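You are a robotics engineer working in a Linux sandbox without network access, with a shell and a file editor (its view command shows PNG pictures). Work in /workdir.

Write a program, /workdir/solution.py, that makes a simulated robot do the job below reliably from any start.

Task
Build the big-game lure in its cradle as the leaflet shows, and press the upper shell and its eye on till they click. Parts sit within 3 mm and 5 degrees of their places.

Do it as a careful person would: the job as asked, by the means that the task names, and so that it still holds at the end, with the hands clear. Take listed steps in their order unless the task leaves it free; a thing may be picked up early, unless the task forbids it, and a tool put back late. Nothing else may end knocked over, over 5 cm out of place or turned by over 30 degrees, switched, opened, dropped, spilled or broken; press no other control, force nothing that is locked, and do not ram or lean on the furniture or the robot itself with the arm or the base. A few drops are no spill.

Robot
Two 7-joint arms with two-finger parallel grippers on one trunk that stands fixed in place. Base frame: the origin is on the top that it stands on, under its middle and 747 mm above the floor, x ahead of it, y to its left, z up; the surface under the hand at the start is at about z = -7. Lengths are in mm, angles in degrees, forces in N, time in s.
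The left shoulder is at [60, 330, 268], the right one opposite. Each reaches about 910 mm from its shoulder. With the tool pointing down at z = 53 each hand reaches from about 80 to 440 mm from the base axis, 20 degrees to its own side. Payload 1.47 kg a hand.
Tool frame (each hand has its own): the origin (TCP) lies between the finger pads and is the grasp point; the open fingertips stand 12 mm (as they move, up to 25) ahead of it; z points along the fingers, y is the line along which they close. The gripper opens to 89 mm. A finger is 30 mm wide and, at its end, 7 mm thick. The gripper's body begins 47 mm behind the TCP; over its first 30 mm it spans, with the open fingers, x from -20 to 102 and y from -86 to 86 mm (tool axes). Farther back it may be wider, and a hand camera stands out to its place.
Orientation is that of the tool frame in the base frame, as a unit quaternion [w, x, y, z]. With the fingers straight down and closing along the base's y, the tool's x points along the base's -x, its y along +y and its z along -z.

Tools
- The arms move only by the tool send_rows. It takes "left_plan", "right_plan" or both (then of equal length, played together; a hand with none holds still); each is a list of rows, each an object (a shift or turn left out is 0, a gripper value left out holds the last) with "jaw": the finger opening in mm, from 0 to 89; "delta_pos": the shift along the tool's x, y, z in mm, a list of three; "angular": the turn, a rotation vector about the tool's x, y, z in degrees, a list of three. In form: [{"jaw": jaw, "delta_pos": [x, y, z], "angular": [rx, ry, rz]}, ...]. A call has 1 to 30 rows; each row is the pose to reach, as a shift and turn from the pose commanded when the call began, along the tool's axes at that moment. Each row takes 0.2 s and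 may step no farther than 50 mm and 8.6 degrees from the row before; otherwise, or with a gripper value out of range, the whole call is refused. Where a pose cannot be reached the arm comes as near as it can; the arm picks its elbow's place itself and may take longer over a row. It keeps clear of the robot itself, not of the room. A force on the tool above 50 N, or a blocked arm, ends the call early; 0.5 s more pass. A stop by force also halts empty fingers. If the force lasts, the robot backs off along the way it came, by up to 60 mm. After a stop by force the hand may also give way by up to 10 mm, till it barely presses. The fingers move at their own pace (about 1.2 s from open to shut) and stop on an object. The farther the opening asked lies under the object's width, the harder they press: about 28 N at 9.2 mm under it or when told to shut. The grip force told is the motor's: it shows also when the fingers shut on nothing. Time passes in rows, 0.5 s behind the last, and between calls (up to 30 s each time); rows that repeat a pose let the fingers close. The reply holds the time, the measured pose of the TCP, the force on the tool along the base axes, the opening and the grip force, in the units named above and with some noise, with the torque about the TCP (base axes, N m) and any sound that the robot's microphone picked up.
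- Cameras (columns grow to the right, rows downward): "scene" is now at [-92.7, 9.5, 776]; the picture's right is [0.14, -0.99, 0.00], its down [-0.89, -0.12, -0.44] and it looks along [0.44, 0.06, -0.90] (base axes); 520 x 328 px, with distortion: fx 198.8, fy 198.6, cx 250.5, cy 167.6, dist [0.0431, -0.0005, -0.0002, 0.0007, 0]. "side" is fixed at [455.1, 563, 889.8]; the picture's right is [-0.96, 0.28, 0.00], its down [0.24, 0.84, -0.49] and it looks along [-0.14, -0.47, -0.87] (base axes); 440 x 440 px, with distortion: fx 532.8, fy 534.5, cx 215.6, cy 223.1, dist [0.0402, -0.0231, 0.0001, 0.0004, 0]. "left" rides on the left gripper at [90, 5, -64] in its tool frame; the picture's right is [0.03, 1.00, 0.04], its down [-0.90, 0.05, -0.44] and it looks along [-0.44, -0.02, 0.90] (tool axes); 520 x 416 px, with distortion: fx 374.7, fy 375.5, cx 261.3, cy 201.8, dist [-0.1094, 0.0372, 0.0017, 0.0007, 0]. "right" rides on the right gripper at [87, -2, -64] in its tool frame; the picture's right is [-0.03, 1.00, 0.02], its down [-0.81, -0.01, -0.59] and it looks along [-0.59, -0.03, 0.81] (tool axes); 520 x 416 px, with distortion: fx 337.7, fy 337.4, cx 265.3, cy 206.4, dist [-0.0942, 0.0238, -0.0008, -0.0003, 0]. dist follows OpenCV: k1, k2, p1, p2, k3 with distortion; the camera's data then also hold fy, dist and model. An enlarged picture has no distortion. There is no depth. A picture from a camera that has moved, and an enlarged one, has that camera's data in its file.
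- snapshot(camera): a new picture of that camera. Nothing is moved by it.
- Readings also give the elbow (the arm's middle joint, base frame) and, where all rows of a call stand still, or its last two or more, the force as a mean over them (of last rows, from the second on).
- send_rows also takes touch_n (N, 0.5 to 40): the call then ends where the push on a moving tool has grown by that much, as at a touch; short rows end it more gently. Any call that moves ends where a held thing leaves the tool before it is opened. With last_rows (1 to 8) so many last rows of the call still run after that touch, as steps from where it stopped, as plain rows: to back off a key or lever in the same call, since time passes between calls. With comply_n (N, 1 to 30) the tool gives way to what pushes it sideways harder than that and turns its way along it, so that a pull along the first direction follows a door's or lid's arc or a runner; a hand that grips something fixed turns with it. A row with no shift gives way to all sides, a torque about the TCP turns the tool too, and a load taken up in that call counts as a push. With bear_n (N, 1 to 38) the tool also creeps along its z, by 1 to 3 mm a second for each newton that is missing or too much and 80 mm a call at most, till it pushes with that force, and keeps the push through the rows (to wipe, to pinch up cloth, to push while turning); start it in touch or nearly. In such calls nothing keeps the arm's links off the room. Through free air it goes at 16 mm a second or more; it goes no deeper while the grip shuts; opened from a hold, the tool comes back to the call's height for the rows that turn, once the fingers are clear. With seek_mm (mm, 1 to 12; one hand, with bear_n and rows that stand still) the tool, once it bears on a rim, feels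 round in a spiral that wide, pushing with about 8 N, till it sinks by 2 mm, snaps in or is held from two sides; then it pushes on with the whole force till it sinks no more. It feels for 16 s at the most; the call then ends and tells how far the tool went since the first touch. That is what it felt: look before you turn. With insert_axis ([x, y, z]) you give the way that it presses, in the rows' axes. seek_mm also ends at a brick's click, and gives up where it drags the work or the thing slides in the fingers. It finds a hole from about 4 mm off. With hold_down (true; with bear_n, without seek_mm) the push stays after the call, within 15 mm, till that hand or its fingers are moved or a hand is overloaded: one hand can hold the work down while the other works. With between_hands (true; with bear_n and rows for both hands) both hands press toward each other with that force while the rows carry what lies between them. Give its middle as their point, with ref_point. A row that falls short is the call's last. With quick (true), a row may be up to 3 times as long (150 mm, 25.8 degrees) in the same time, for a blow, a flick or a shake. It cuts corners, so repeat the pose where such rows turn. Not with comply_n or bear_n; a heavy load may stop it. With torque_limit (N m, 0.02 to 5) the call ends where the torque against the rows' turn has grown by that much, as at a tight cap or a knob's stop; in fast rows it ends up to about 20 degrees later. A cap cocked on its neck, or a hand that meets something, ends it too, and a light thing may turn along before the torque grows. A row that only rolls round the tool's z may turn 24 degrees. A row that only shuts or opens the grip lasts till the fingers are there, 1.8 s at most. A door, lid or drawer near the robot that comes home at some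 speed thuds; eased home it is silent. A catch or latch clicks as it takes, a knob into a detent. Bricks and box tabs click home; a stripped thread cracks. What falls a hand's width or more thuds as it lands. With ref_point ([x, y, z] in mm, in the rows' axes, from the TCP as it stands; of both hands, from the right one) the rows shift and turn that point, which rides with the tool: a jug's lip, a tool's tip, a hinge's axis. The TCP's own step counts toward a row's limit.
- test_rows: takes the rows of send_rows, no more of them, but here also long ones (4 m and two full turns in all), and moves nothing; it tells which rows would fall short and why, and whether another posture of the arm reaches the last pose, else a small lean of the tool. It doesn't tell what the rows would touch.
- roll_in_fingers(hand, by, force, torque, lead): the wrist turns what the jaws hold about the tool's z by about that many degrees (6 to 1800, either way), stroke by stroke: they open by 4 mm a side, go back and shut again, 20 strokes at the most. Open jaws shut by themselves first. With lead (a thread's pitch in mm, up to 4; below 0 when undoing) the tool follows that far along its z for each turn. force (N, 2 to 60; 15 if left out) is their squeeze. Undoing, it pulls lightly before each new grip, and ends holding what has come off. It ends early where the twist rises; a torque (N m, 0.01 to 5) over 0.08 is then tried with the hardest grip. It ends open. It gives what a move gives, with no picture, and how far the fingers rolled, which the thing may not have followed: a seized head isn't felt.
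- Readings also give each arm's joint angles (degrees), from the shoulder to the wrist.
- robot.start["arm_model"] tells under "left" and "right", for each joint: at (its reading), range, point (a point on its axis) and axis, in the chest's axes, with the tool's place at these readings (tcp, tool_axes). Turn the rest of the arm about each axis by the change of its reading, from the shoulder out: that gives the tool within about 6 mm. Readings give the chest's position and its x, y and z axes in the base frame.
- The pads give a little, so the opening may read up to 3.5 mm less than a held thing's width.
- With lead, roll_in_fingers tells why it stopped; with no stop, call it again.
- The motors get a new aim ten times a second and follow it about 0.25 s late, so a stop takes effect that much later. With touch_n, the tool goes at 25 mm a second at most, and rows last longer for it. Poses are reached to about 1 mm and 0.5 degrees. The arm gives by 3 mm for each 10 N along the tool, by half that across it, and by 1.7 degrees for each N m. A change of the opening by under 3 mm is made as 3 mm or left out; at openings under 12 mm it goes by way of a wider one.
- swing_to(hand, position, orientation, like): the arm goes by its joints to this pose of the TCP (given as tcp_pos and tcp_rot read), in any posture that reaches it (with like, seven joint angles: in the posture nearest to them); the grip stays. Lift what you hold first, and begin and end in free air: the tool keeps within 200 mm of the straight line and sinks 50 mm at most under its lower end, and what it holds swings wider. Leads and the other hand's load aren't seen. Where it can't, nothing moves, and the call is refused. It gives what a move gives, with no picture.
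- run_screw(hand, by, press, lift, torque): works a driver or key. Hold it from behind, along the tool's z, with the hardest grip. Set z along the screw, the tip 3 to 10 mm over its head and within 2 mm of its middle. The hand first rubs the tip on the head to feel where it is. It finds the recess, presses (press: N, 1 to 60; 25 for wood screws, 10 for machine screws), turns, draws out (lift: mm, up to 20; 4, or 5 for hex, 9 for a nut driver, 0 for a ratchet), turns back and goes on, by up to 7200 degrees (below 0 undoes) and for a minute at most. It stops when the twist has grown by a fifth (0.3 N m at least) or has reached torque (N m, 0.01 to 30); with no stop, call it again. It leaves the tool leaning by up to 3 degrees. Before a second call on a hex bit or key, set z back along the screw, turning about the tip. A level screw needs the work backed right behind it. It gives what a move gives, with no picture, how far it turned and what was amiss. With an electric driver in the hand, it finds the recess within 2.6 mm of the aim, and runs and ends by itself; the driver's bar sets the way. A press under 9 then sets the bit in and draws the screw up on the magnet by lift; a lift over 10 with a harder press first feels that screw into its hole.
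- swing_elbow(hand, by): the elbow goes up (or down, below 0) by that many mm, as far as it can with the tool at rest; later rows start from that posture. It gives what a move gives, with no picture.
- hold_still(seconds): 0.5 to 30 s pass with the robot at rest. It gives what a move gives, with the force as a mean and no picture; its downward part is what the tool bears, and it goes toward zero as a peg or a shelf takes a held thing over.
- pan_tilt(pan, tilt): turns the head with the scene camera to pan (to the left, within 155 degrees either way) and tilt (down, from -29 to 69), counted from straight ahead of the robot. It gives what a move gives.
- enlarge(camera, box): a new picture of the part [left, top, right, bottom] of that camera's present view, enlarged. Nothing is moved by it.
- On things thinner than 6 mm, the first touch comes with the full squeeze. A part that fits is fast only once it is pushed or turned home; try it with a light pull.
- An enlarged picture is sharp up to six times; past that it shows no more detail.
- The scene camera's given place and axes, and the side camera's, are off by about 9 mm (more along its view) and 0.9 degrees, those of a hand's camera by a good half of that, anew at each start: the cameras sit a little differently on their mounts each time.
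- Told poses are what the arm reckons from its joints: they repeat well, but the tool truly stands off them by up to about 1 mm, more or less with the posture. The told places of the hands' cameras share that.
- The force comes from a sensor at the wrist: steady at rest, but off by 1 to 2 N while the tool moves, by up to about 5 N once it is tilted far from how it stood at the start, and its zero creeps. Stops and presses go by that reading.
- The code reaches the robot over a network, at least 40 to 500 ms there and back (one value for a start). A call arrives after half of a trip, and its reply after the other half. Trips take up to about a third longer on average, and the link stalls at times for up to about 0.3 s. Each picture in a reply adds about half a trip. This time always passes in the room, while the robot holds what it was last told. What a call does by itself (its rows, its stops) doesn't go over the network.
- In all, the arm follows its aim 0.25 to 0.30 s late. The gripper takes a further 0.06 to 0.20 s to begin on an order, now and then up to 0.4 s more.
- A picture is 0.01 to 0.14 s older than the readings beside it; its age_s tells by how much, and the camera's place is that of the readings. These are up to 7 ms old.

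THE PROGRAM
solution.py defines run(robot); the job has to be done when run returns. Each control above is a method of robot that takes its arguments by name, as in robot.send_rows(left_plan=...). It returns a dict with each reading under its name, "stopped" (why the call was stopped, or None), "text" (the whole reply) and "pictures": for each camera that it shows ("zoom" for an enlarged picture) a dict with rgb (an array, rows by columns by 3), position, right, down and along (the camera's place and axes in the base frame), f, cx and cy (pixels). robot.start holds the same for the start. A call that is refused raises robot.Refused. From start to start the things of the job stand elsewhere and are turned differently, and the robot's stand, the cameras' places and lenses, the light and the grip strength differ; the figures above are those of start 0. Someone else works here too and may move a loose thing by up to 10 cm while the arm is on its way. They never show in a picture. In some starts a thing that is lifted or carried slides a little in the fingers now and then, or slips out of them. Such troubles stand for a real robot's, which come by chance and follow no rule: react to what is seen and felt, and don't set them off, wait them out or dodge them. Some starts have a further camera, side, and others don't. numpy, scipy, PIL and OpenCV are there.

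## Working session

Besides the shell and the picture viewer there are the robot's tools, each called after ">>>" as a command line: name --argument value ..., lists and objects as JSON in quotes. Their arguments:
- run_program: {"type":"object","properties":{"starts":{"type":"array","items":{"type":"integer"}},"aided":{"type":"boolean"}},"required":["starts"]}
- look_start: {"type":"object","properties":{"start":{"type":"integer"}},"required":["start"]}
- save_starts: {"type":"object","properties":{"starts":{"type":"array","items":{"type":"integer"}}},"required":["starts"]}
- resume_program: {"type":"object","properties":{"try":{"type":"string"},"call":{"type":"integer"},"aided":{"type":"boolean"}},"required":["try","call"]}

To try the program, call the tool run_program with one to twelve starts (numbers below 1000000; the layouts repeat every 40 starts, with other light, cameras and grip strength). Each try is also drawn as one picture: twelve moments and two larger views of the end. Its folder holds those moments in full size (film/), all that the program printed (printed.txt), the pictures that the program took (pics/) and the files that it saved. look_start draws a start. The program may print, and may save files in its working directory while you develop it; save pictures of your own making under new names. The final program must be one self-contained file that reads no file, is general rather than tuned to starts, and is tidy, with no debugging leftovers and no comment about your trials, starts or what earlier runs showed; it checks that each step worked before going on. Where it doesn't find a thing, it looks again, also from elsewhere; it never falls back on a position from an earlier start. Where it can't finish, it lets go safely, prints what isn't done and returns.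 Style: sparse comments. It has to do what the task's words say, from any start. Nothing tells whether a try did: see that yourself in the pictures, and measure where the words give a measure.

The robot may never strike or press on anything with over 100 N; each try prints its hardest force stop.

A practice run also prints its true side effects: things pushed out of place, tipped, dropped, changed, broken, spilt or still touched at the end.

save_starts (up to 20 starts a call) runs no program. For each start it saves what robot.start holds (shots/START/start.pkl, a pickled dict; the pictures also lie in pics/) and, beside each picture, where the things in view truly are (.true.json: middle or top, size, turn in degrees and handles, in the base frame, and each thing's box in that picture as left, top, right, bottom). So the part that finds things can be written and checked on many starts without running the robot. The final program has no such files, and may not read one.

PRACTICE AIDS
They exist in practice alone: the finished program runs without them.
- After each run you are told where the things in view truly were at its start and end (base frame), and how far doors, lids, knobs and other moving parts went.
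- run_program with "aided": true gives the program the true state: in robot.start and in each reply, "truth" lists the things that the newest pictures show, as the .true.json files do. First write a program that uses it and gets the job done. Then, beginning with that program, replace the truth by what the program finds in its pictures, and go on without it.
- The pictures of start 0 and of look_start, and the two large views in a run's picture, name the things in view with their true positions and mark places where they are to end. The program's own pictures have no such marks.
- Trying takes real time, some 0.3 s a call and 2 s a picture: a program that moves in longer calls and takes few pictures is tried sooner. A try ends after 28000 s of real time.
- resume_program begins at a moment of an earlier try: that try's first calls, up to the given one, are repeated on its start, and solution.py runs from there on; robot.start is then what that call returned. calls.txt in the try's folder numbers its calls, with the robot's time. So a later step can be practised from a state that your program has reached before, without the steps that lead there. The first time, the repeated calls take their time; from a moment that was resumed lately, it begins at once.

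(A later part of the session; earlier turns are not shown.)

```bash
cd /workdir && cat src/b_vision.py
```

```text
# ---------------------------------------------------------------- pictures

def camera_pose(picture):
    pose = shift(*picture["position"])
    pose[:3, :3] = Rotation.from_matrix(np.c_[picture["right"], picture["down"], picture["along"]]).as_matrix()
    return pose


class View:
    """Enlarged pictures from one camera pose, joined into one pinhole picture."""

    def __init__(self, pictures, mount_error=np.eye(4), balance=1.0):
        self.told = camera_pose(pictures[-1])
        self.correct(mount_error)
        self.f = float(np.mean([p["f"] for p in pictures]))
        spans = np.array([(np.array([(0, 0), p["rgb"].shape[1::-1]]) - [p["cx"], p["cy"]]) * self.f / p["f"]
                          for p in pictures])
        self.centre = -spans[:, 0].min(0)
        self.size = np.round(spans[:, 1].max(0) + self.centre).astype(int)
        total = np.zeros((self.size[1], self.size[0], 4), np.float32)
        for picture, span in zip(pictures, spans):
            tile = np.dstack([picture["rgb"], np.ones(picture["rgb"].shape[:2])]).astype(np.float32)
            warp = np.c_[np.eye(2) * self.f / picture["f"], span[0] + self.centre]
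            tile = cv2.warpAffine(tile, warp, tuple(self.size))
            shared = (tile[..., 3] > 0.99) & (total[..., 3] > 0.99)
            if shared.sum() > 100:
                before = total[shared][:, :3].sum(1) / total[shared][:, 3]
                tile[..., :3] *= np.median((before + 1) / (tile[shared][:, :3].sum(1) + 1))
            total += tile
        self.rgb = cv2.GaussianBlur(total[..., :3] / np.maximum(total[..., 3:], 0.01), (0, 0), 0.8)
        self.rgb *= balance * np.clip(180 / (np.percentile(self.rgb[::4, ::4].max(2), 88) + 1), 0.8, 2)
        self.blockers = []

    def correct(self, mount_error):
        self.pose = self.told @ mount_error
        self.eye = self.pose[:3, 3]

    def project(self, points):
        local = (points - self.eye) @ self.pose[:3, :3]
        return local[..., :2] / np.maximum(local[..., 2:], 1) * self.f + self.centre

    def rays(self, pixels):
        flat = (np.asarray(pixels, float) - self.centre) / self.f
        return flat @ self.pose[:3, :2].T + self.pose[:3, 2]

    def on_level(self, rays, z):
        return self.eye + rays * (z - self.eye[2]) / np.minimum(rays[..., 2:], -1e-3)

    def pixel_size(self, point):
        return max((point - self.eye) @ self.pose[:3, 2], 1) / self.f

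    def sample(self, pixels, blur=0.0):
        rgb = cv2.GaussianBlur(self.rgb, (0, 0), blur) if blur > 0.5 else self.rgb
        return cv2.remap(rgb, pixels.astype(np.float32), None, cv2.INTER_CUBIC, borderMode=cv2.BORDER_REPLICATE)

    def colours(self, points):
        return self.sample(self.project(points[None]))[0]

    def frames(self, points):
        pixels = self.project(points)
        return ((pixels > 5) & (pixels < self.size - 6)).all(-1)

    def shows(self, points, blockers=(), grow=0.4):
        free = self.frames(points)
        for solid, pose in [*self.blockers, *blockers]:
            back = inv(pose)
            free &= ~solid.blocks(apply(back, self.eye), apply(back, points), grow)
        return free

    def plan(self, centre, radius, pixel):
        """The picture laid on the level of centre, indexed by x and y, and the point of each cell."""
        steps = np.arange(-int(radius / pixel), int(radius / pixel) + 1) * pixel
        points = centre + np.stack(np.meshgrid(steps, steps, [0.0], indexing="ij"), -1)[:, :, 0]
        return self.sample(self.project(points), 0.45 * pixel / self.pixel_size(centre)), points


def match(shape, poses, view, radius, pixel, keep=1, blockers=()):
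    """Slides each pose level by up to radius to where its edges agree best with the view; keeps the best unlike ones."""
    centre = apply(poses[0], shape.centre)
    half = int((1.15 * shape.radius + 12) / pixel)
    flat, points = view.plan(centre, radius + half * pixel, pixel)
    flat = cv2.GaussianBlur(flat, (0, 0), 0.6)
    gx, gy = np.gradient(flat, axis=(0, 1))
    xx, yy, xy = (cv2.GaussianBlur(v.sum(2), (0, 0), 0.6) for v in (gx * gx, gy * gy, gx * gy))
    floor = 25 + 0.5 * cv2.GaussianBlur(xx + yy, (0, 0), 2.5)
    field = np.dstack([xx - yy, 2 * xy]) / (xx + yy + floor)[..., None]
    field[~view.frames(points)] = 0
    field -= cv2.GaussianBlur(field, (0, 0), 5)
    found = []
    for pose in poses:
        rows = shape.seen_marks(pose, view)
        if radius < 25:
            rows = rows[view.shows(apply(pose, rows[:, :3]), blockers)]
        if len(rows) < 10:
            continue
        spots, ahead = (view.on_level(apply(pose, rows[:, :3] + d * rows[:, 3:6]) - view.eye, centre[2]) for d in (0, 0.1))
        normals = np.cross(UP, unit(ahead - spots))
        doubled = np.radians(2 * heading(normals))
        template = np.zeros((2 * half + 1, 2 * half + 1, 2), np.float32)
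        for side in (-1, 1):
            cells = np.round((spots + side * rows[:, 9:10] * normals - centre) / pixel).astype(int)
            cells = np.clip(cells + half, 0, 2 * half)
            np.add.at(template, (cells[:, 0], cells[:, 1]), np.c_[np.cos(doubled), np.sin(doubled)])
        scores = cv2.matchTemplate(field, template, cv2.TM_CCORR) / (2 * len(rows))
        i, j = np.unravel_index(scores.argmax(), scores.shape)
        found.append((scores[i, j], shift(*(points[i + half, j + half] - centre)) @ pose))
    kept = []
    for _, pose in sorted(found, key=lambda entry: -entry[0]):
        if len(kept) < keep and all(norm(rotvec(inv(pose) @ other)) > 20 or norm((pose - other)[:3, 3]) > 20
                                    for other in kept):
            kept.append(pose)
    return kept


def trace(shape, pose, view, reach, blockers=()):
    """Looks up to reach beside each visible mark for its picture.

    Gives the marks' points, the normals of the planes of sight in which they were found, and weights."""
    rows = shape.seen_marks(pose, view)
    rows = rows[view.shows(apply(pose, rows[:, :3]), blockers)]
    if not len(rows):
        return np.zeros((0, 3)), np.zeros((0, 3)), np.zeros(0)
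    across = unit(np.cross(rows[:, 6:9], rows[:, 3:6])) * rows[:, 9:10]
    pixels, ahead, beside = (view.project(apply(pose, rows[:, :3] + d)) for d in (0, 0.1 * rows[:, 3:6], across))
    tangents = unit(ahead - pixels)
    normals = tangents[:, ::-1] * [1, -1]
    half_widths = np.abs(((beside - pixels) * normals).sum(1))
    half_widths = np.where(rows[:, 9] > 0, np.maximum(half_widths, 1.2), 0)
    span = int(np.clip(reach / view.pixel_size(apply(pose, shape.centre)), 2, 60))
    offsets = np.arange(-span - 1, span + 1.1, 0.5)
    strength, tones = 1.0, rows[:, 10:]
    for side in (-1, 1):
        line = pixels[:, None] + (offsets + side * half_widths[:, None])[..., None] * normals[:, None]
        colours = sum(view.sample(line + d * tangents[:, None]) for d in (-1.5, 0, 1.5)) / 3
        slope = colours[:, 2:] - colours[:, :-2]
        strength = strength * np.where(tones == 0, norm(slope) / 1.7, np.maximum(-side * tones * slope.mean(2), 0))
    strength, offsets = np.sqrt(strength), offsets[2:-2]
    before, peak, after = strength[:, :-2], strength[:, 1:-1], strength[:, 2:]
    merit = np.sqrt(peak) * ((peak >= before) & (peak > after)) * np.exp(-0.8 * (offsets / span) ** 2)
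    best = np.arange(len(rows)), merit.argmax(1)
    fine = 0.25 * (after[best] - before[best]) / (np.abs(2 * peak[best] - before[best] - after[best]) + 1e-6)
    found = pixels + (offsets[best[1]] + np.clip(fine, -0.5, 0.5))[:, None] * normals
    weights = np.clip((peak[best] - 1.0) / 2.5, 0, 1) * (merit[best] > 0)
    return rows[:, :3], unit(np.cross(view.rays(found), view.rays(found + tangents))), weights


def robust_step(jacobian, residuals, weights, widths, sigmas, offset):
    """Gauss-Newton step with a prior; residuals beyond their widths count less and less."""
    step = np.zeros(len(sigmas))
    for _ in range(4):
        w = weights / (1 + ((residuals + jacobian @ step) / widths) ** 2) ** 2
        step = -np.linalg.solve(jacobian.T @ (jacobian * w[:, None]) + np.diag(sigmas ** -2.0),
                                jacobian.T @ (w * residuals) + offset / sigmas ** 2)
    return step


def fit(shape, pose, views, sigmas, reaches=(1.5, 1.0, 0.6, 0.4), axes=np.eye(3), blockers=()):
    """Draws the pose onto the edges in the views, within sigmas (three shifts, three turns) along the axes.

    Gives the pose as the last view has it, and the share of the marks found in the worst view."""
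    sigmas = np.r_[sigmas, np.full(3 * len(views) - 3, 0.25), np.full(3, 1e-3)]
    state = np.zeros(len(sigmas))
    for reach in reaches:
        pivot = apply(pose, shape.centre)
        blocks = []
        for k, view in enumerate(views):
            own = slice(6 + 3 * k, 9 + 3 * k)
            points, planes, weights = trace(shape, shift(*state[own]) @ pose, view, reach, blockers)
            points = apply(pose, points)
            jacobian = np.zeros((len(points), len(state)))
            jacobian[:, :6] = np.c_[planes @ axes, np.radians(np.cross(points - pivot, planes)) @ axes]
            jacobian[:, own] = planes
            residuals = ((points + state[own] - view.eye) * planes).sum(1)
            blocks.append((jacobian, residuals, weights, np.full(len(points), view.pixel_size(pivot))))
        jacobian, residuals, weights, pixel = map(np.concatenate, zip(*blocks))
        step = robust_step(jacobian, residuals, weights / np.maximum(0.2, pixel) ** 2,
                           np.maximum(0.5 * reach, pixel), sigmas, state)
        state += step
        pose = nudged(pose, np.r_[axes @ step[:3], axes @ step[3:6]], pivot)
    shares = [(weights * np.exp(-((residuals + jacobian @ step) / np.maximum(0.25, pixel)) ** 2)).sum()
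              / max(len(weights), 25) for jacobian, residuals, weights, pixel in blocks]
    return pose, min(shares)


def surest(fits):
    return max(fits, key=lambda entry: entry[1], default=(None, 0.0))


def best_fit(shape, poses, views, sigmas, **options):
    return surest(fit(shape, pose, views, sigmas, **options) for pose in poses)


def solve_mount(shape, sightings, scale_sigma, height=None):
    """From (view, pose) sightings of one level part, and its height if known: the camera's error on its mount,
    the part's pose, its size against the shape's, and how far the sightings disagree."""
    traces = [trace(shape, pose, view, 0.6) for view, pose in sightings]
    traces = [(points, planes @ view.pose[:3, :3], w) for (points, planes, w), (view, _) in zip(traces, sightings)]
    first = sightings[0][1].copy()
    sigmas = np.r_[4, 4, 9, 0.4, 0.4, 0.4, 30, 30, 30, 5, scale_sigma, np.tile([0.3] * 3 + [0.06] * 3, len(traces))]
    if height is not None:
        first[2, 3], sigmas[8] = height, 0.2

    def unpack(x):
        pose = shift(*(first[:3, 3] + x[6:9])) @ turn(z=heading(first[:3, 0]) + x[9])
        return shift(*x[:3]) @ turn(*x[3:6]), pose, 1 + x[10], x[11:].reshape(-1, 6)

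    def residuals(x):
        error, pose, scale, slacks = unpack(x)
        return np.concatenate([
            (apply(inv(view.told @ error) @ nudged(pose, slack, pose[:3, 3]), scale * points) * planes).sum(1)
            for (view, _), (points, planes, _), slack in zip(sightings, traces, slacks)])

    state = np.zeros(len(sigmas))
    weights = np.concatenate([w for _, _, w in traces]) / 0.3 ** 2
    for width in (100, 20, 2, 0.5, 0.3):
        now = residuals(state)
        jacobian = np.column_stack([(residuals(state + d) - now) / 1e-4 for d in 1e-4 * np.eye(len(state))])
        state += robust_step(jacobian, now, weights, width, sigmas, state)
    error, pose, scale, slacks = unpack(state)
    return error, pose, scale, norm(slacks[:, :3]).max()



# ---------------------------------------------------------------- finding parts

class Part:
    def __init__(self, kind, shape, pose):
        self.kind, self.shape, self.pose = kind, shape, pose

    @property
    def centre(self):
        return apply(self.pose, self.shape.centre)

    @property
    def lying(self):
        return self.pose[2, 2] < 0.7

    def cloud(self):
        return apply(self.pose, self.shape.cloud)

    def silhouette(self, view):
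        mask = np.zeros(view.rgb.shape[:2], np.uint8)
        for solid in self.shape.solids:
            pixels = view.project(apply(self.pose, solid.corners)).clip(-2e4, 2e4).round().astype(np.int32)
            cv2.fillConvexPoly(mask, cv2.convexHull(pixels), 1)
        return mask


def solids_of(parts, hollow_too=False):
    return [(solid, part.pose) for part in parts if hollow_too or not part.shape.hollow for solid in part.shape.solids]


def grown(mask, pixels):
    """The mask widened by so many pixels, or narrowed for a negative number."""
    if pixels < 0:
        return cv2.distanceTransform((mask > 0).astype(np.uint8), cv2.DIST_L2, 3) > -pixels
    return cv2.distanceTransform((mask == 0).astype(np.uint8), cv2.DIST_L2, 3) <= pixels


def green(rgb):
    return rgb[..., 1] > 1.05 * rgb[..., 0] + 3


def wooden(rgb):
    r, g, b = np.moveaxis(rgb, -1, 0)
    return ~green(rgb) & (g > 0.58 * r) & (g > 65) & (b < 0.88 * g)


def kinds_coloured(colour):
    """The kinds of fitting that may have this colour."""
    r, g, b = colour + 3
    yellow = b < 0.6 * g and 0.4 * r < g < 1.4 * r
    allowed = {"weight": yellow or min(r, g) > 215, "eye": yellow, "lip": b < 0.62 * g and 0.35 * r < g < 0.8 * r,
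               "rattle": g < 0.68 * r and g - b < 0.3 * r, "hanger": g < 125 and 0.7 * r < g < 1.5 * r and b > 0.42 * g}
    return [kind for kind in allowed if allowed[kind]]


def rests(kind, leaning):
    """The ways in which a part of this kind may lie flat, or else lean on something; each with the yaws worth trying."""
    full, upright, fallen = range(0, 360, 8), np.eye(4), turn(x=90)
    if not leaning:
        return {"weight": [(upright, [0]), (fallen, full[:23])], "rattle": [(upright, [0]), (fallen, full[:23])],
                "hanger": [(upright, full), (fallen, full)], "eye": [(upright, [0]), (fallen, full), (turn(x=180), [0])],
                "lip": [(upright, full), (turn(y=-7), full), (fallen, full)]}[kind]
    rolls = (22, 45, 68, 112, 135, 158) if kind == "eye" else (18, 36, 54, 72, 90, 108, 126, 144, 162)
    pitches = {"lip": (0, -15, 15, -32, 32, -50, 50), "hanger": (0, -25, 25, -55, -90)}.get(kind, [0])
    return [(turn(y=pitch) @ turn(x=roll), range(0, 360, 12)) for pitch in pitches
            for roll in (rolls[:4] if kind in ("weight", "rattle") else rolls)]


def readings_at(pixel, kind, shape, view, level, known, leaning=False):
    """Parts of this kind that might explain the spot at the pixel, each with how well it does."""
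    spot = view.on_level(view.rays(pixel), level)
    blockers = solids_of([part for part in known if norm(part.centre - spot) < 55 + part.shape.radius])
    poses = []
    for rest, yaws in rests(kind, leaning):
        rest = rest @ shift(*-shape.centre)
        height = 10 if leaning else 4 * (kind == "eye") - apply(rest, shape.cloud)[:, 2].min()
        spot = view.on_level(view.rays(pixel), level + height)
        poses.append([shift(*spot) @ turn(z=yaw) @ rest for yaw in yaws])
    sigmas = [5, 5, 8, 8, 8, 8] if leaning else [5, 5, 4, 2, 2, 5]
    for group in [sum(poses, [])] if leaning else poses:
        for pose in match(shape, group, view, 32 if kind == "lip" else 12, 0.7, 12 if leaning else 3, blockers):
            pose, share = fit(shape, pose, [view], sigmas, (3, 2) * leaning + (2, 1.4, 1, 0.6), blockers=blockers)
            if pose[2, 2] < 0 and kind != "eye":
                pose = nudged(pose, np.r_[0, 0, 0, 180 * pose[:3, 0]], apply(pose, shape.centre))
            body = apply(pose, shape.solids[0].cloud(3))
            seen = view.shows(body, blockers)
            if seen.mean() > 0.5 and kind in kinds_coloured(np.median(view.colours(body[seen]), axis=0)):
                part = Part(kind, shape, pose)
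                yield part, share - (0.15 if leaning else 0.05 if kind == "eye" else 0.1) * (part.lying or leaning)


def standing_out(flat):
    """How much each cell of a plan in mm differs from the mat or wood around it; long or large things don't count."""
    ground = cv2.medianBlur(flat.clip(0, 255).astype(np.uint8), 71).astype(np.float32)
    r, g, b = np.moveaxis(np.log((flat.clip(0) + 10) / (ground + 10)), 2, 0)
    contrast = cv2.GaussianBlur(cv2.medianBlur(np.hypot(r - g, 0.7 * (b - g)) + 0.6 * np.abs(g), 5), (0, 0), 3)
    ends = circle(40, 40, 40)[:24, :2].round().astype(int).tolist()
    lines = [cv2.line(np.zeros((81, 81), np.uint8), (x, y), (80 - x, 80 - y), 1) for x, y in ends]
    contrast -= np.max([cv2.morphologyEx(contrast, cv2.MORPH_OPEN, line) for line in lines], axis=0)
    return contrast * ~grown(flat.max(2) < 2, 8) * ~grown(grown(~green(flat) & ~wooden(flat), -20), 34)


def coincide(part, other, view):
    """Whether the two parts are two readings of one thing in the view."""
    apart = part.centre - other.centre
    return norm(apart) < 25 and norm(np.cross(apart, unit(part.centre - view.eye))) < 10


def find_fittings(shapes, view, table, level_at, known, lost):
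    """The fittings in the view, other than the known parts, each with how well it fits. Lost kinds may lie any way."""
    middle = view.on_level(view.rays(view.size / 2), table + 18)
    flat, points = view.plan(middle, min(300, view.size[0] * view.pixel_size(middle)), 1.0)
    free = view.shows(points[::2, ::2].reshape(-1, 3), grow=4).reshape(points[::2, ::2].shape[:2])
    contrast = standing_out(flat) * free.repeat(2, 0).repeat(2, 1)[:len(flat), :len(flat)]
    pixels = view.project(points)
    columns, rows = np.moveaxis(np.clip(pixels, 0, view.size - 1).astype(int), 2, 0)
    found, explained = {}, [part for part in known if not part.shape.hollow]
    for _ in range(40):
        while explained:
            contrast *= ~grown(explained.pop().silhouette(view)[rows, columns], 4)
        cell = np.unravel_index(contrast.argmax(), contrast.shape)
        if contrast[cell] < 0.2:
            break
        colours = view.colours(circle(4, *points[cell], 6))
        kinds = sorted({kind for colour in [flat[cell], *colours] for kind in kinds_coloured(colour)})
        part, share = None, 0.0
        for leaning, kind in product((False, True), kinds):
            if not leaning or kind in lost and share < 0.75:
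                readings = readings_at(pixels[cell], kind, shapes[kind], view, level_at(points[cell]), [*known, *found], leaning)
                part, share = surest([(part, share), *readings])
        log(seen=(part, share, contrast[cell], _))
        if share > 0.62 and not any(coincide(part, other, view) for other in [*known, *found]):
            found[part] = share
            explained.append(part)
        contrast *= norm(points - points[cell]) > (5 if explained else 11)
    return found


def find_shell(kind, shape, view, level):
    """The shell in the view, also where it leans over the edge of something, and how well it fits."""
    middle = view.on_level(view.rays(view.size / 2), level + SHELL_HEIGHT / 2)
    poses = [shift(*middle) @ turn(z=yaw) @ shift(*-shape.centre) for yaw in np.arange(0, 360, 1.5)]
    fits = []
    for pose in match(shape, poses, view, 260, 1.8, keep=4):
        for roll in (0, -10, 10, -20, 20):
            leaning = [pose @ turn(z=yaw) @ turn(roll, pitch) for yaw in (-2, 0, 2, 180) for pitch in (-3, 0, 3)]
            fits.append(best_fit(shape, match(shape, leaning, view, 25, 1.2), [view], [10, 10, 10, 8, 8, 3],
                                 reaches=(3, 2, 1.5, 1, 0.7, 0.5)))
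    pose, share = surest(fits)
    return Part(kind, shape, pose), share


def with_ring(shape, pose, views, blockers=(), within=180):
    """A hanger's pose, turned about its axis if the views show its ring elsewhere, and how clearly they show it."""
    if not len(shape.wire):
        return pose, 1.0
    poses = [pose @ turn(z=yaw) for yaw in (0, *range(-within, within, 2))]
    points = np.concatenate([apply(turned, shape.wire[:, :3]) for turned in poses])
    tangents = np.concatenate([shape.wire[:, 3:6] @ turned[:3, :3].T for turned in poses])
    total = count = 0
    for view in views:
        across = unit(np.cross(tangents, points - view.eye)) * shape.wire[0, 9]
        colours = view.sample(view.project(np.array([points + d * across for d in (-1.9, 1.9, -0.6, 0, 0.6)])))
        ridge = np.minimum(norm(colours[2:] - colours[0]), norm(colours[2:] - colours[1])).max(0)
        ridge = np.clip((ridge - 0.5 * norm(colours[0] - colours[1]) - 4) / 25, 0, 1).reshape(len(poses), -1)
        seen = view.shows(points, [*blockers, (shape.solids[0], pose)], 2).reshape(len(poses), -1)
        total, count = total + (ridge * seen).sum(1), count + seen.sum(1)
    scores = total / (count + 10)
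    best = scores.argmax() if scores.max() > max(0.38, scores[0] + 0.15) else 0
    return poses[best], scores[best]


def relocate(part, views, blockers):
    """The pose of a part that lies about where it was thought to, and how well it fits the views."""
    shape = part.shape
    yaws = np.arange(-2, 3) * (1 if shape.large else 4)
    turned = [nudged(part.pose, np.r_[0, 0, 0, 0, 0, yaw], part.centre) for yaw in yaws]
    weight, pull = 0.01 * np.eye(3), 0.01 * part.centre
    for view in views:
        pose, _ = best_fit(shape, match(shape, turned, view, 12, 0.7, 1, blockers), [view], [3, 3, 3, 2, 2, 3],
                           reaches=(2.5, 2, 1.4, 1, 0.6), blockers=blockers)
        if pose is None:
            return part.pose, 0.0
        sight = unit(apply(pose, shape.centre) - view.eye)
        across = np.eye(3) - np.outer(sight, sight)
        weight, pull = weight + across, pull + across @ view.eye
    pose = shift(*(np.linalg.solve(weight, pull) - apply(pose, shape.centre))) @ pose
    pose, _ = fit(shape, pose, views, [3, 3, 3, 2, 2, 3], blockers=blockers)
    return fit(shape, with_ring(shape, pose, views, blockers)[0], views, [1, 1, 1, 1, 1, 3], blockers=blockers)


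def raised_ground(view, table, parts):
    """Points on the boards and cloths that the view shows."""
    flat, points = view.plan(view.on_level(view.rays(view.size / 2), table + BOARD_HEIGHT), 300, 3.0)
    blockers = [(solid, part.pose) for part in parts for solid in part.shape.solids]
    free = view.shows(points.reshape(-1, 3), blockers, 1.0).reshape(flat.shape[:2])
    boards = grown(grown(wooden(flat) & free, -2.5), 2.1)
    cloths = grown(grown((flat[..., 1] < 0.53 * flat[..., 0]) & free, -8), 5)
    cloths[::2] = cloths[:, ::2] = False
    return np.concatenate([points[boards]] + [points[cloths] + z * UP for z in (20, 40, 60)])
```

```bash
cd /workdir && cat src/c_arm.py src/d_1room.py src/d_2grips.py
```

```text
# ---------------------------------------------------------------- arms

class Trouble(Exception):
    """A step did not work."""


FINGER_TINT = (1.05, 1.0, 0.85)
# from joint to joint, with the arm stretched upward; the axes are z and y in turn
LINKS = [shift(x, 0, z) for x, z in ((0, 0), (0, 0), (0, 293), (52.5, 0), (-77.5, 342.5), (0, 0), (-76, 97))]
FLANGE_TO_TOOL = shift(z=150) @ turn(z=180)


def enlarged(robot, camera, lens, pose, points, tiles):
    """Pictures, tiles by tiles, that cover the points as far as the camera at this pose sees them."""
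    height, width = lens["rgb"].shape[:2]
    size = np.array([width, height], float)
    local = apply(inv(pose), points)
    local = np.c_[np.clip(local[:, :2] / np.maximum(local[:, 2:], 1), -1.3, 1.3), np.ones(len(local))]
    matrix = np.array([[lens["f"], 0, lens["cx"]], [0, lens.get("fy", lens["f"]), lens["cy"]], [0, 0, 1]])
    pixels = cv2.projectPoints(local, np.zeros(3), np.zeros(3), matrix, lens.get("dist"))[0][:, 0]
    low, high = np.clip(pixels.min(0), 0, size), np.clip(pixels.max(0), 0, size)
    tile = size * np.clip(((high - low) / size).max() / (0.92 * tiles + 0.08), 1 / 6, 1)
    counts = np.maximum(np.ceil(((high - low) / tile - 0.08) / 0.92 - 0.01), 1).astype(int)
    pictures = []
    for cell in product(*map(range, counts)):
        middle = np.clip((low + high) / 2 + (cell - (counts - 1) / 2) * 0.92 * tile, tile / 2, size - tile / 2)
        box = np.r_[middle - tile / 2, middle + tile / 2].round(2).tolist()
        pictures.append(robot.enlarge(camera=camera, box=box)["pictures"]["zoom"])
    return pictures


def in_steps(start, poses, step):
    """Poses on the straight ways from one to the next, at most a row's worth apart."""
    dense = []
    for a, b in zip([start] + poses, poses):
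        travel, spin = b[:3, 3] - a[:3, 3], rotvec(inv(a) @ b)
        count = int(max(norm(travel) / step, norm(spin) / 7.8)) + 1
        dense += [shift(*(travel * k / count)) @ a @ turn(*(spin * k / count)) for k in range(1, count + 1)]
    return dense


class Arm:
    """One arm with its hand and camera. Joint angles are counted as for the right arm."""

    def __init__(self, robot, side):
        self.robot, self.side = robot, side
        model = robot.start["arm_model"][side]
        self.shoulder = np.add(robot.start["chest position"], model["point"][0])
        self.senses = np.resize([np.sign(model["axis"][0][2]), 1], 7)
        self.clicked = False
        self.note(robot.start)
        self.lens = robot.start["pictures"].get(side) or robot.snapshot(camera=side)["pictures"][side]
        self.mount = inv(self.pose) @ camera_pose(self.lens)
        self.mount_error = np.eye(4)
        pads = grid((-8, 0, 8), (-self.opening / 2, self.opening / 2), (-10, -5, 0, 5))
        grey = np.median(View([self.lens]).colours(apply(self.pose, pads)), axis=0) / FINGER_TINT + 1
        self.balance = np.clip(grey[1] / grey, 0.8, 1.25)

    def note(self, reply, goal=None):
        """Takes the readings; aim is the commanded pose, from which the next rows count."""
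        w, x, y, z = reply[self.side + "_tcp_rot"]
        self.pose = shift(*reply[self.side + "_tcp_pos"])
        self.pose[:3, :3] = Rotation.from_quat([x, y, z, w]).as_matrix()
        self.joints = self.senses * reply[self.side + "_joint angles"]
        self.opening = reply[self.side + "_opening"]
        self.force = np.array(reply[self.side + "_ft_force"], float)
        self.clicked |= any(sound in str(reply.get("heard")) for sound in ("snap", "click"))
        self.aim = self.pose
        if goal is not None and not reply["stopped"]:
            self.aim = shift(*np.clip(0.7 * (goal - self.pose)[:3, 3], -0.7, 0.7)) @ self.pose
        log(reply=reply)
        if "left the tool" in str(reply.get("stopped")):
            raise Trouble("the part slipped out of the fingers")
        return reply.get("stopped")

    # kinematics

    def bearing(self, pose):
        return heading(pose[:3, 3] - self.shoulder)

    def chain(self, joints):
        """The tool's pose at these joint angles, and the joints' places and axes."""
        frames = [shift(*self.shoulder)]
        for k, (link, angle) in enumerate(zip(LINKS, joints)):
            frames.append(frames[-1] @ link @ (turn(y=angle) if k % 2 else turn(z=angle)))
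        frames = np.array(frames[1:])
        return frames[-1] @ FLANGE_TO_TOOL, frames[:, :3, 3], frames[range(7), :3, [2, 1, 2, 1, 2, 1, 2]]

    def posture(self, pose):
        """The joint angles that reach the pose with the elbow up."""
        z = pose[:3, 2]
        flange = pose[:3, 3] - 247 * z - self.shoulder
        forearm = unit(flange * [1, 1, 0])
        for _ in range(8):
            offset = unit(forearm - (forearm @ z) * z)
            wrist = flange - 76 * offset
            span, out = norm(wrist), unit(wrist * [1, 1, 0])
            slope = (np.arcsin(wrist[2] / span) - np.radians(12.75)
                     - np.arccos(np.clip((span ** 2 + 351.2 ** 2 - 297.7 ** 2) / (702.4 * span), -1, 1)))
            forearm = np.cos(slope) * out + np.sin(slope) * UP
        under = np.sin(slope) * out - np.cos(slope) * UP
        elbow = wrist - 342.5 * forearm + 77.5 * under
        lean = np.degrees(np.arctan2(elbow @ out, elbow[2])) - 10.16
        twist = np.degrees(np.arctan2(z[1] * out[0] - z[0] * out[1], z @ under))
        return np.array([heading(wrist), lean, 0, 90 - np.degrees(slope) - lean, twist, angle_between(forearm, z),
                         -heading(offset @ pose[:3, :2])])

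    def track(self, poses):
        """The joint angles through which rows along the poses would take the arm."""
        postures = [self.joints]
        for pose in in_steps(self.pose, poses, 30):
            tool, points, axes = self.chain(postures[-1])
            jacobian = np.r_[np.cross(axes, tool[:3, 3] - points).T / 1000, axes.T]
            change = np.r_[(pose - tool)[:3, 3] / 1000, np.radians(rotvec(pose @ inv(tool)))]
            postures.append(postures[-1] + np.degrees(np.linalg.pinv(jacobian) @ change))
        return np.array(postures)

    def column_gap(self, tool, points, _):
        """How much nearer the hand could come to the arm's own column, and the wrist to the shoulder."""
        local = apply(inv(tool), np.linspace(self.shoulder * [1, 1, 0], self.shoulder, 12))[:, None]
        hand = norm(local - np.clip(local, HAND_BOXES[..., 0], HAND_BOXES[..., 1])).min()
        return min(hand - 70, norm(points[5] - self.shoulder) - 102)

    def elbow_drift(self, joints):
        """How far the elbow stands beside the upright plane through shoulder and wrist."""
        points = self.chain(joints)[1] - self.shoulder
        return abs(points[3] @ unit(np.cross(UP, points[5])))

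    def aimed(self, target, distance, yaw, lean):
        """The tool pose whose camera has the target in the middle of its picture."""
        tool = facing_down(yaw, lean)
        return shift(*(target - apply(tool @ self.mount, [0, 0, distance]))) @ tool

    # calls

    def rows(self, poses, jaw=None):
        rows, spin = [], np.zeros(3)
        for pose in poses:
            step = inv(self.aim) @ pose
            short = rotvec(step)
            spin = min(short, short - 360 * unit(short), key=lambda way: norm(way - spin))
            rows.append({"delta_pos": step[:3, 3].round(3).tolist(), "angular": spin.round(3).tolist()})
            if jaw is not None:
                rows[-1]["jaw"] = float(np.clip(jaw, 0, 89))
        return {self.side + "_plan": rows}

    def send(self, poses, jaw=None, **options):
        return self.note(self.robot.send_rows(**self.rows(poses, jaw), **options), poses[-1])

    def can_follow(self, poses):
        try:
            text = self.robot.test_rows(**self.rows(poses))["text"]
        except self.robot.Refused:
            log('REFUSED test')
            return False
        log('TEST', len(poses), text[:160], when="fall short" in text)
        return "fall short" not in text

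    def confirm(self, goal, stopped):
        if stopped or norm((self.pose - goal)[:3, 3]) > 12:
            raise Trouble(f"the {self.side} arm did not arrive ({stopped or 'out of reach'})")

    def follow(self, poses, step=40.0, jaw=None, **options):
        """Moves straight from pose to pose, by at most step a row. Tells whether a touch that was asked for ended it."""
        dense = in_steps(self.aim, poses, step)
        for first in range(0, len(dense), 22):
            part = dense[first:first + 22]
            stopped = self.send(part + part[-1:], jaw, **options)
            if stopped and options:
                return True
            self.confirm(part[-1], stopped)
        return False

    def swing(self, pose):
        """Goes to the pose by the joints, into the elbow-up posture; tells whether it could."""
        x, y, z, w = Rotation.from_matrix(pose[:3, :3]).as_quat().tolist()
        try:
            reply = self.robot.swing_to(hand=self.side, position=pose[:3, 3].tolist(), orientation=[w, x, y, z],
                                        like=(self.senses * self.posture(pose)).tolist())
        except self.robot.Refused:
            log('swing refused')
            return False
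        self.confirm(pose, self.note(reply, pose))
        log('swung', self.posture(pose).round(), self.joints.round(), when=np.abs(self.posture(pose) - self.joints).max() > 8)
        return True

    def set_jaw(self, opening):
        self.send([self.aim], opening)

    # the camera

    def fingers(self, tool):
        return [(Solid(grid(*box)), tool) for box in finger_boxes(self.opening)]

    def look(self, points, tiles=1):
        camera = self.pose @ self.mount @ self.mount_error
        view = View(enlarged(self.robot, self.side, self.lens, camera, points, tiles), self.mount_error, self.balance)
        self.pose = view.tool = view.told @ inv(self.mount)
        view.blockers = self.fingers(view.tool)
        return view

    def would_see(self, tool, points, blockers):
        view = View([self.lens], inv(camera_pose(self.lens)) @ tool @ self.mount @ self.mount_error)
        return view.shows(points, blockers + self.fingers(tool))



# ---------------------------------------------------------------- the room

class Room:
    """The leaflet and the walls, and ways for the hands that keep off them."""
    FRONT = np.array([-0.89, 0, 0.45])
    STAND = Solid(np.r_[grid((-3, 195), (-230, 230), [0]), grid([132], (-230, 230), [270])])

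    def __init__(self, view, table):
        self.leaflet = self.find_leaflet(view, table)
        self.walls = self.find_walls(view, table)

    @staticmethod
    def find_leaflet(view, table):
        """Pose of the middle of the leaflet's lower edge, with x pointing behind it."""
        edges = []
        xs, ys = np.arange(-130, 130, 4.0), np.arange(-560, 480, 10.0)
        for yaw in range(-34, 35, 2):
            frame = shift(500, 0, table) @ turn(z=yaw)
            paper = view.colours(apply(frame, grid(xs, ys, [0])))[:, [0, 2]].min(1).reshape(len(xs), len(ys)).clip(0)
            rise = np.clip(np.log((paper[2:] + 10) / (paper[:-2] + 10)), 0, 0.6)
            score = cv2.blur(rise, (45, 1), borderType=cv2.BORDER_CONSTANT)
            i, j = np.unravel_index(cv2.blur(score, (5, 1)).argmax(), score.shape)
            edges.append((score[i, j], frame @ shift(xs[i + 1], ys[j])))
        return max(edges, key=lambda entry: entry[0])[1]

    @staticmethod
    def find_walls(view, table):
        """Planes along the far and the left edge of the mat, facing out."""
        flat, points = view.plan(np.array([300, 0, table]), 1000, 6.0)
        hue = (flat[..., 1].clip(0) + 5) / (flat[..., 0].clip(0) + 5) * view.frames(points)
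        mat = grown(grown(hue > np.percentile(hue[120:-120, 120:-120], 85) / 1.14, -4), 4)
        corners = cv2.boxPoints(cv2.minAreaRect(points[mat][:, :2].astype(np.float32)))
        normals = unit(corners - np.roll(corners, 1, axis=0))
        normals = normals[normals.argmax(0)]
        return np.c_[normals, np.zeros(2), -(corners @ normals.T).max(0)]

    def leaflet_gap(self, pose, load=NOTHING):
        points = apply(inv(self.leaflet) @ pose, np.r_[HAND_CORNERS, load])
        return np.max([points @ self.FRONT, points[:, 2] - 265, np.abs(points[:, 1]) - 225], axis=0).min()

    def wall_gap(self, tool, points, axes):
        """How far the hand and the joints' housings stay from the walls."""
        halves = axes[3:] * np.array([[45], [0], [25], [0]])
        beyond = [(corners @ self.walls[:, :3].T + self.walls[:, 3]).max()
                  for corners in (np.r_[points[3:] - halves, points[3:] + halves], apply(tool, HAND_CORNERS))]
        return -max(beyond[0] + 55, beyond[1] + 10)

    def is_roomy(self, arm):
        """Whether the walls are beyond the reach of the arm's elbow."""
        return (self.walls @ np.r_[arm.shoulder, 1]).max() < -430

    def move_by(self, offset):
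        self.leaflet = shift(*offset) @ self.leaflet
        self.walls[:, 3] -= np.minimum(self.walls[:, :3] @ offset, 0)

    def cost(self, arm, pose, load=NOTHING):
        """About 0 for an easy pose; from about 20 on it is likely out of reach or too near the leaflet or a wall."""
        joints = arm.posture(pose)
        tool, points, axes = arm.chain(joints)
        span, (twist, bend, roll) = norm(points[5] - arm.shoulder), np.abs(joints[4:])
        excess = [(175 - span) / 18, (span - 590) / 12, (25 - bend) / 8, (bend - 115) / 10, (roll - 150) / 6,
                  (twist - 100) / 20, (abs(joints[0]) - 150) / 6, norm((tool - pose)[:3, 3]) / 8,
                  (25 - arm.column_gap(tool, points, axes)) / 5, (40 - self.wall_gap(tool, points, axes)) / 4,
                  (22 - self.leaflet_gap(pose, load)) / 4]
        return float((np.maximum(excess, 0) ** 2).sum() + (roll / 250) ** 2)

    def clears(self, arm, postures, load, floor):
        """Whether the arm keeps off the walls, the leaflet and the floor, or at least comes no nearer than it is."""
        chains = [arm.chain(joints) for joints in postures]
        gaps = np.array([(self.wall_gap(*chain) - 18, self.leaflet_gap(chain[0], load) - 18, lowest(chain[0], load) - floor)
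                         for chain in chains])
        allowed = np.minimum(np.minimum(gaps[0], gaps[-1] * [0, 1, 1]) - 3, 0)
        return (gaps >= allowed).all()

    def route(self, arm, start, goal, load=NOTHING):
        """Poses from start to goal that keep the wrist in its range and clear of the arm's column and the leaflet."""
        yaws = [tool_yaw(pose) for pose in (start, goal)]
        tilts = [rotvec(inv(facing_down(yaw)) @ pose) for yaw, pose in zip(yaws, (start, goal))]
        first, last = arm.posture(start), arm.posture(goal)
        spin = (last[0] - last[6]) - (first[0] - first[6])
        if start is arm.pose:
            spin += 360 * round((arm.joints[6] - first[6]) / 360)
        spin += wrap(yaws[1] - yaws[0] - spin)
        floor = min(lowest(start, load), lowest(goal, load))
        radius = min(max(norm((pose[:3, 3] - arm.shoulder)[:2]) for pose in (start, goal)) + abs(spin), 250)
        count = int(np.clip(max(norm((goal - start)[:3, 3]) / 60, abs(spin) / 30), 1, 9))
        poses = []
        for share in np.arange(1, count) / count:
            spot = start[:3, 3] + share * (goal - start)[:3, 3]
            out = (spot - arm.shoulder) * [1, 1, 0]
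            pose = shift(*(spot + unit(out) * max(0, radius - norm(out))))
            pose = pose @ facing_down(yaws[0] + share * spin) @ turn(*(tilts[0] + share * (tilts[1] - tilts[0])))
            pose = shift(z=max(0, floor - lowest(pose, load))) @ pose
            outward = (shift(*(unit(out) * more)) @ pose for more in range(0, 150, 15))
            pose = next((pose for pose in outward if arm.column_gap(*arm.chain(arm.posture(pose))) > 40), pose)
            poses.append(shift(*(self.leaflet[:3, :3] @ self.FRONT * max(0, 30 - self.leaflet_gap(pose, load)))) @ pose)
        return poses + [goal]


# ---------------------------------------------------------------- grips

# for a part that goes to a free spot first, release and rest are its poses there as it is let go and afterwards
Grip = namedtuple("Grip", "cost tool width release rest", defaults=(None, None))
Plan = namedtuple("Plan", "cost arm part grip tool goal")


def grip_width(kind, scale):
    widths = {"lower shell": 55.5, "upper shell": 55.5, "lip": 2.76, "eye": 14.4}
    return scale * (widths.get(kind) or 2 * CYLINDERS[kind][0])


def pinch(x, z, yaw, lean, offset, width):
    """Tool pose in a part's frame, with the fingers' lowest corner at height z and their tips offset from x."""
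    corner = 15.5 * abs(np.sin(np.radians(lean)))
    return shift(x, 0, z + corner) @ turn(z=yaw) @ shift(offset) @ facing_down(0, lean) @ shift(z=-tip_reach(width))


def edge_rise(lean, offset):
    """How far above their lowest corner the ends of fingers that pinch so pass the part's middle."""
    return max(0, 15.5 * abs(np.sin(np.radians(lean))) - offset * np.tan(np.radians(lean)))


def upright_grips(kind, scale):
    """Ways to hold a part so that it can be set into its place."""
    leans, offsets, width = (0, -10, 10, -20, 20, -30, 30, 45), [0], grip_width(kind, scale)
    if "shell" in kind:
        heights = (-11, -8, -5.5) if kind == "lower shell" else (1.5, 3.5, 5.5)
        spots = [(abs(x - 15) / 12 + k, x * scale, z, yaw)
                 for x in (15, 0, 30, -15, -30) for k, z in enumerate(heights) for yaw in (0, 180)]
        leans = (0, -10, 10, -20, 20, 30, 42)
    elif kind == "lip":
        spots = [(abs(x - 28) / 8 + (yaw == 0), x * scale, 2.5, yaw) for x in (22, 28, 36, 44) for yaw in (0, 180)]
    else:
        yaws = range(-180, 180, 15) if kind == "hanger" else [0]
        spots = [(abs(yaw) / 180 + (abs(yaw) > 95), 0, 0.5 if kind == "eye" else 2 - SHELL_FLOOR * scale, yaw) for yaw in yaws]
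        offsets = (0, -6, 6, -11, 11)
    grips = []
    for (cost, x, z, yaw), lean, offset in product(spots, leans, offsets):
        if kind == "lower shell":
            z = max(z - edge_rise(lean, offset), 1.5 - SHELL_HEIGHT * scale)
        if len(offsets) == 1 or edge_rise(lean, offset) < 3 and abs(offset) < 14 * np.cos(np.radians(lean)):
            cost += max(lean / 10, -lean / 7) + abs(offset) / 8
            grips.append(Grip(cost, pinch(x, z, yaw, lean, offset, width), width))
    return grips


def righting_grips(part, scale):
    """Ways to hold a fallen part so that it can be turned by a quarter, or so far that it tips on by itself."""
    width = grip_width(part.kind, scale)
    # a foot is a frame in the part: now the ground is depth along its x, afterwards it is the plane z = 0
    feet, depth, stance = [np.eye(4)], width / 2, np.eye(4)
    # the fingers' slant from the foot's z, their height above the ground now and afterwards, the tilt at release
    ways = [(slant, 1, 1.5, 0) for slant in (35, 40, 45)] + [(80, 1, 15 * scale, 11), (90, 1, 15 * scale, 14)]
    if part.kind == "hanger":
        feet = [turn(z=90), turn(z=-90)]
    elif part.kind == "lip":
        feet = [shift(25.07 * scale, 0, -16.7 * scale) @ turn(z=yaw) for yaw in (90, -90)]
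        depth, width, stance = 2 * scale, 55.45 * scale, turn(y=-7)
        ways = [(slant, -0.2, 5, 0) for slant in (30, 35, 40, 45)]
    elif part.kind == "eye" and part.pose[2, 2] < -0.7:
        feet, depth = [shift(depth, 0, 3.7 * scale) @ turn(y=-90)], 3.7 * scale
        ways = [(90, 1.5, 1.5, 18)]
    elif part.kind == "eye":
        ways = [(90, 3.5, -1.5, 40), (100, 3.5, -1.5, 45), (110, 3.5, -1.5, 50)]
    else:
        ways += [(30, 1, 1.5, 0), (52, 1, 1.5, 10), (60, 1, 1.5, 8), (70, 1, 1.5, 8)]
    grips = []
    for foot, (slant, now, afterwards, tilt) in product(feet, ways):
        tips = depth - now - 15.5 * abs(np.cos(np.radians(slant)))
        tool = pinch(tips, afterwards, *((180, -slant) if slant < 55 else (0, slant)), 0, width)
        rest = inv(foot) @ nudged(np.eye(4), np.r_[0, 0, 0, rotvec(stance)], foot[:3, 3])
        grips.append(Grip(tilt / 8, foot @ tool, width, shift(depth) @ turn(y=tilt) @ shift(-depth) @ rest, rest))
    return grips


def shifting_grips(part):
    """Ways to hold a part that is hard to get at, just to move it to a free spot as it lies."""
    up = likenesses(part)[0][2, :3]
    rest = max((np.eye(4), turn(x=180), turn(x=90), turn(x=-90), turn(y=90)), key=lambda pose: pose[2, :3] @ up)
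    corners = apply(rest, np.concatenate([solid.corners for solid in part.shape.solids]))
    size = np.ptp(corners, axis=0)
    rest = shift(*-(corners.min(0) + size * [0.5, 0.5, 0])) @ rest
    grips = []
    for yaw, lean, offset in product((0, 180, 90, -90), (0, -20, 20, 40), (0, -7, 7, -12, 12)):
        width, z = size[0 if yaw % 180 else 1], size[2] / 8
        apt = width > 10 and not (yaw % 180 and (part.kind == "hanger" or abs(up[2]) > 0.7))
        if apt and z + edge_rise(lean, offset) < 0.42 * size[2] and abs(offset) < 14 * np.cos(np.radians(lean)):
            cost = 15 + abs(lean) / 10 + abs(offset) / 8 + (yaw % 180 > 0)
            grips.append(Grip(cost, inv(rest) @ pinch(0, z, yaw, lean, offset, width), width, rest, rest))
    return grips


def grips_for(part, scale):
    grips = righting_grips(part, scale) if part.lying else upright_grips(part.kind, scale)
    return grips if part.shape.large else grips + shifting_grips(part)


def likenesses(part):
    """Poses of the part that are as good as its own."""
    if abs(part.pose[2, 2]) > 0.7:
        return round_about(part.pose) if part.kind in ROUND else [part.pose]
    pose = part.pose @ turn(z=heading(-part.pose[2])) if part.kind in ROUND else part.pose
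    if part.kind == "eye":
        return [pose]
    return [pose, nudged(pose, np.r_[0, 0, 0, 180 * pose[:3, 0]], part.centre)]
```

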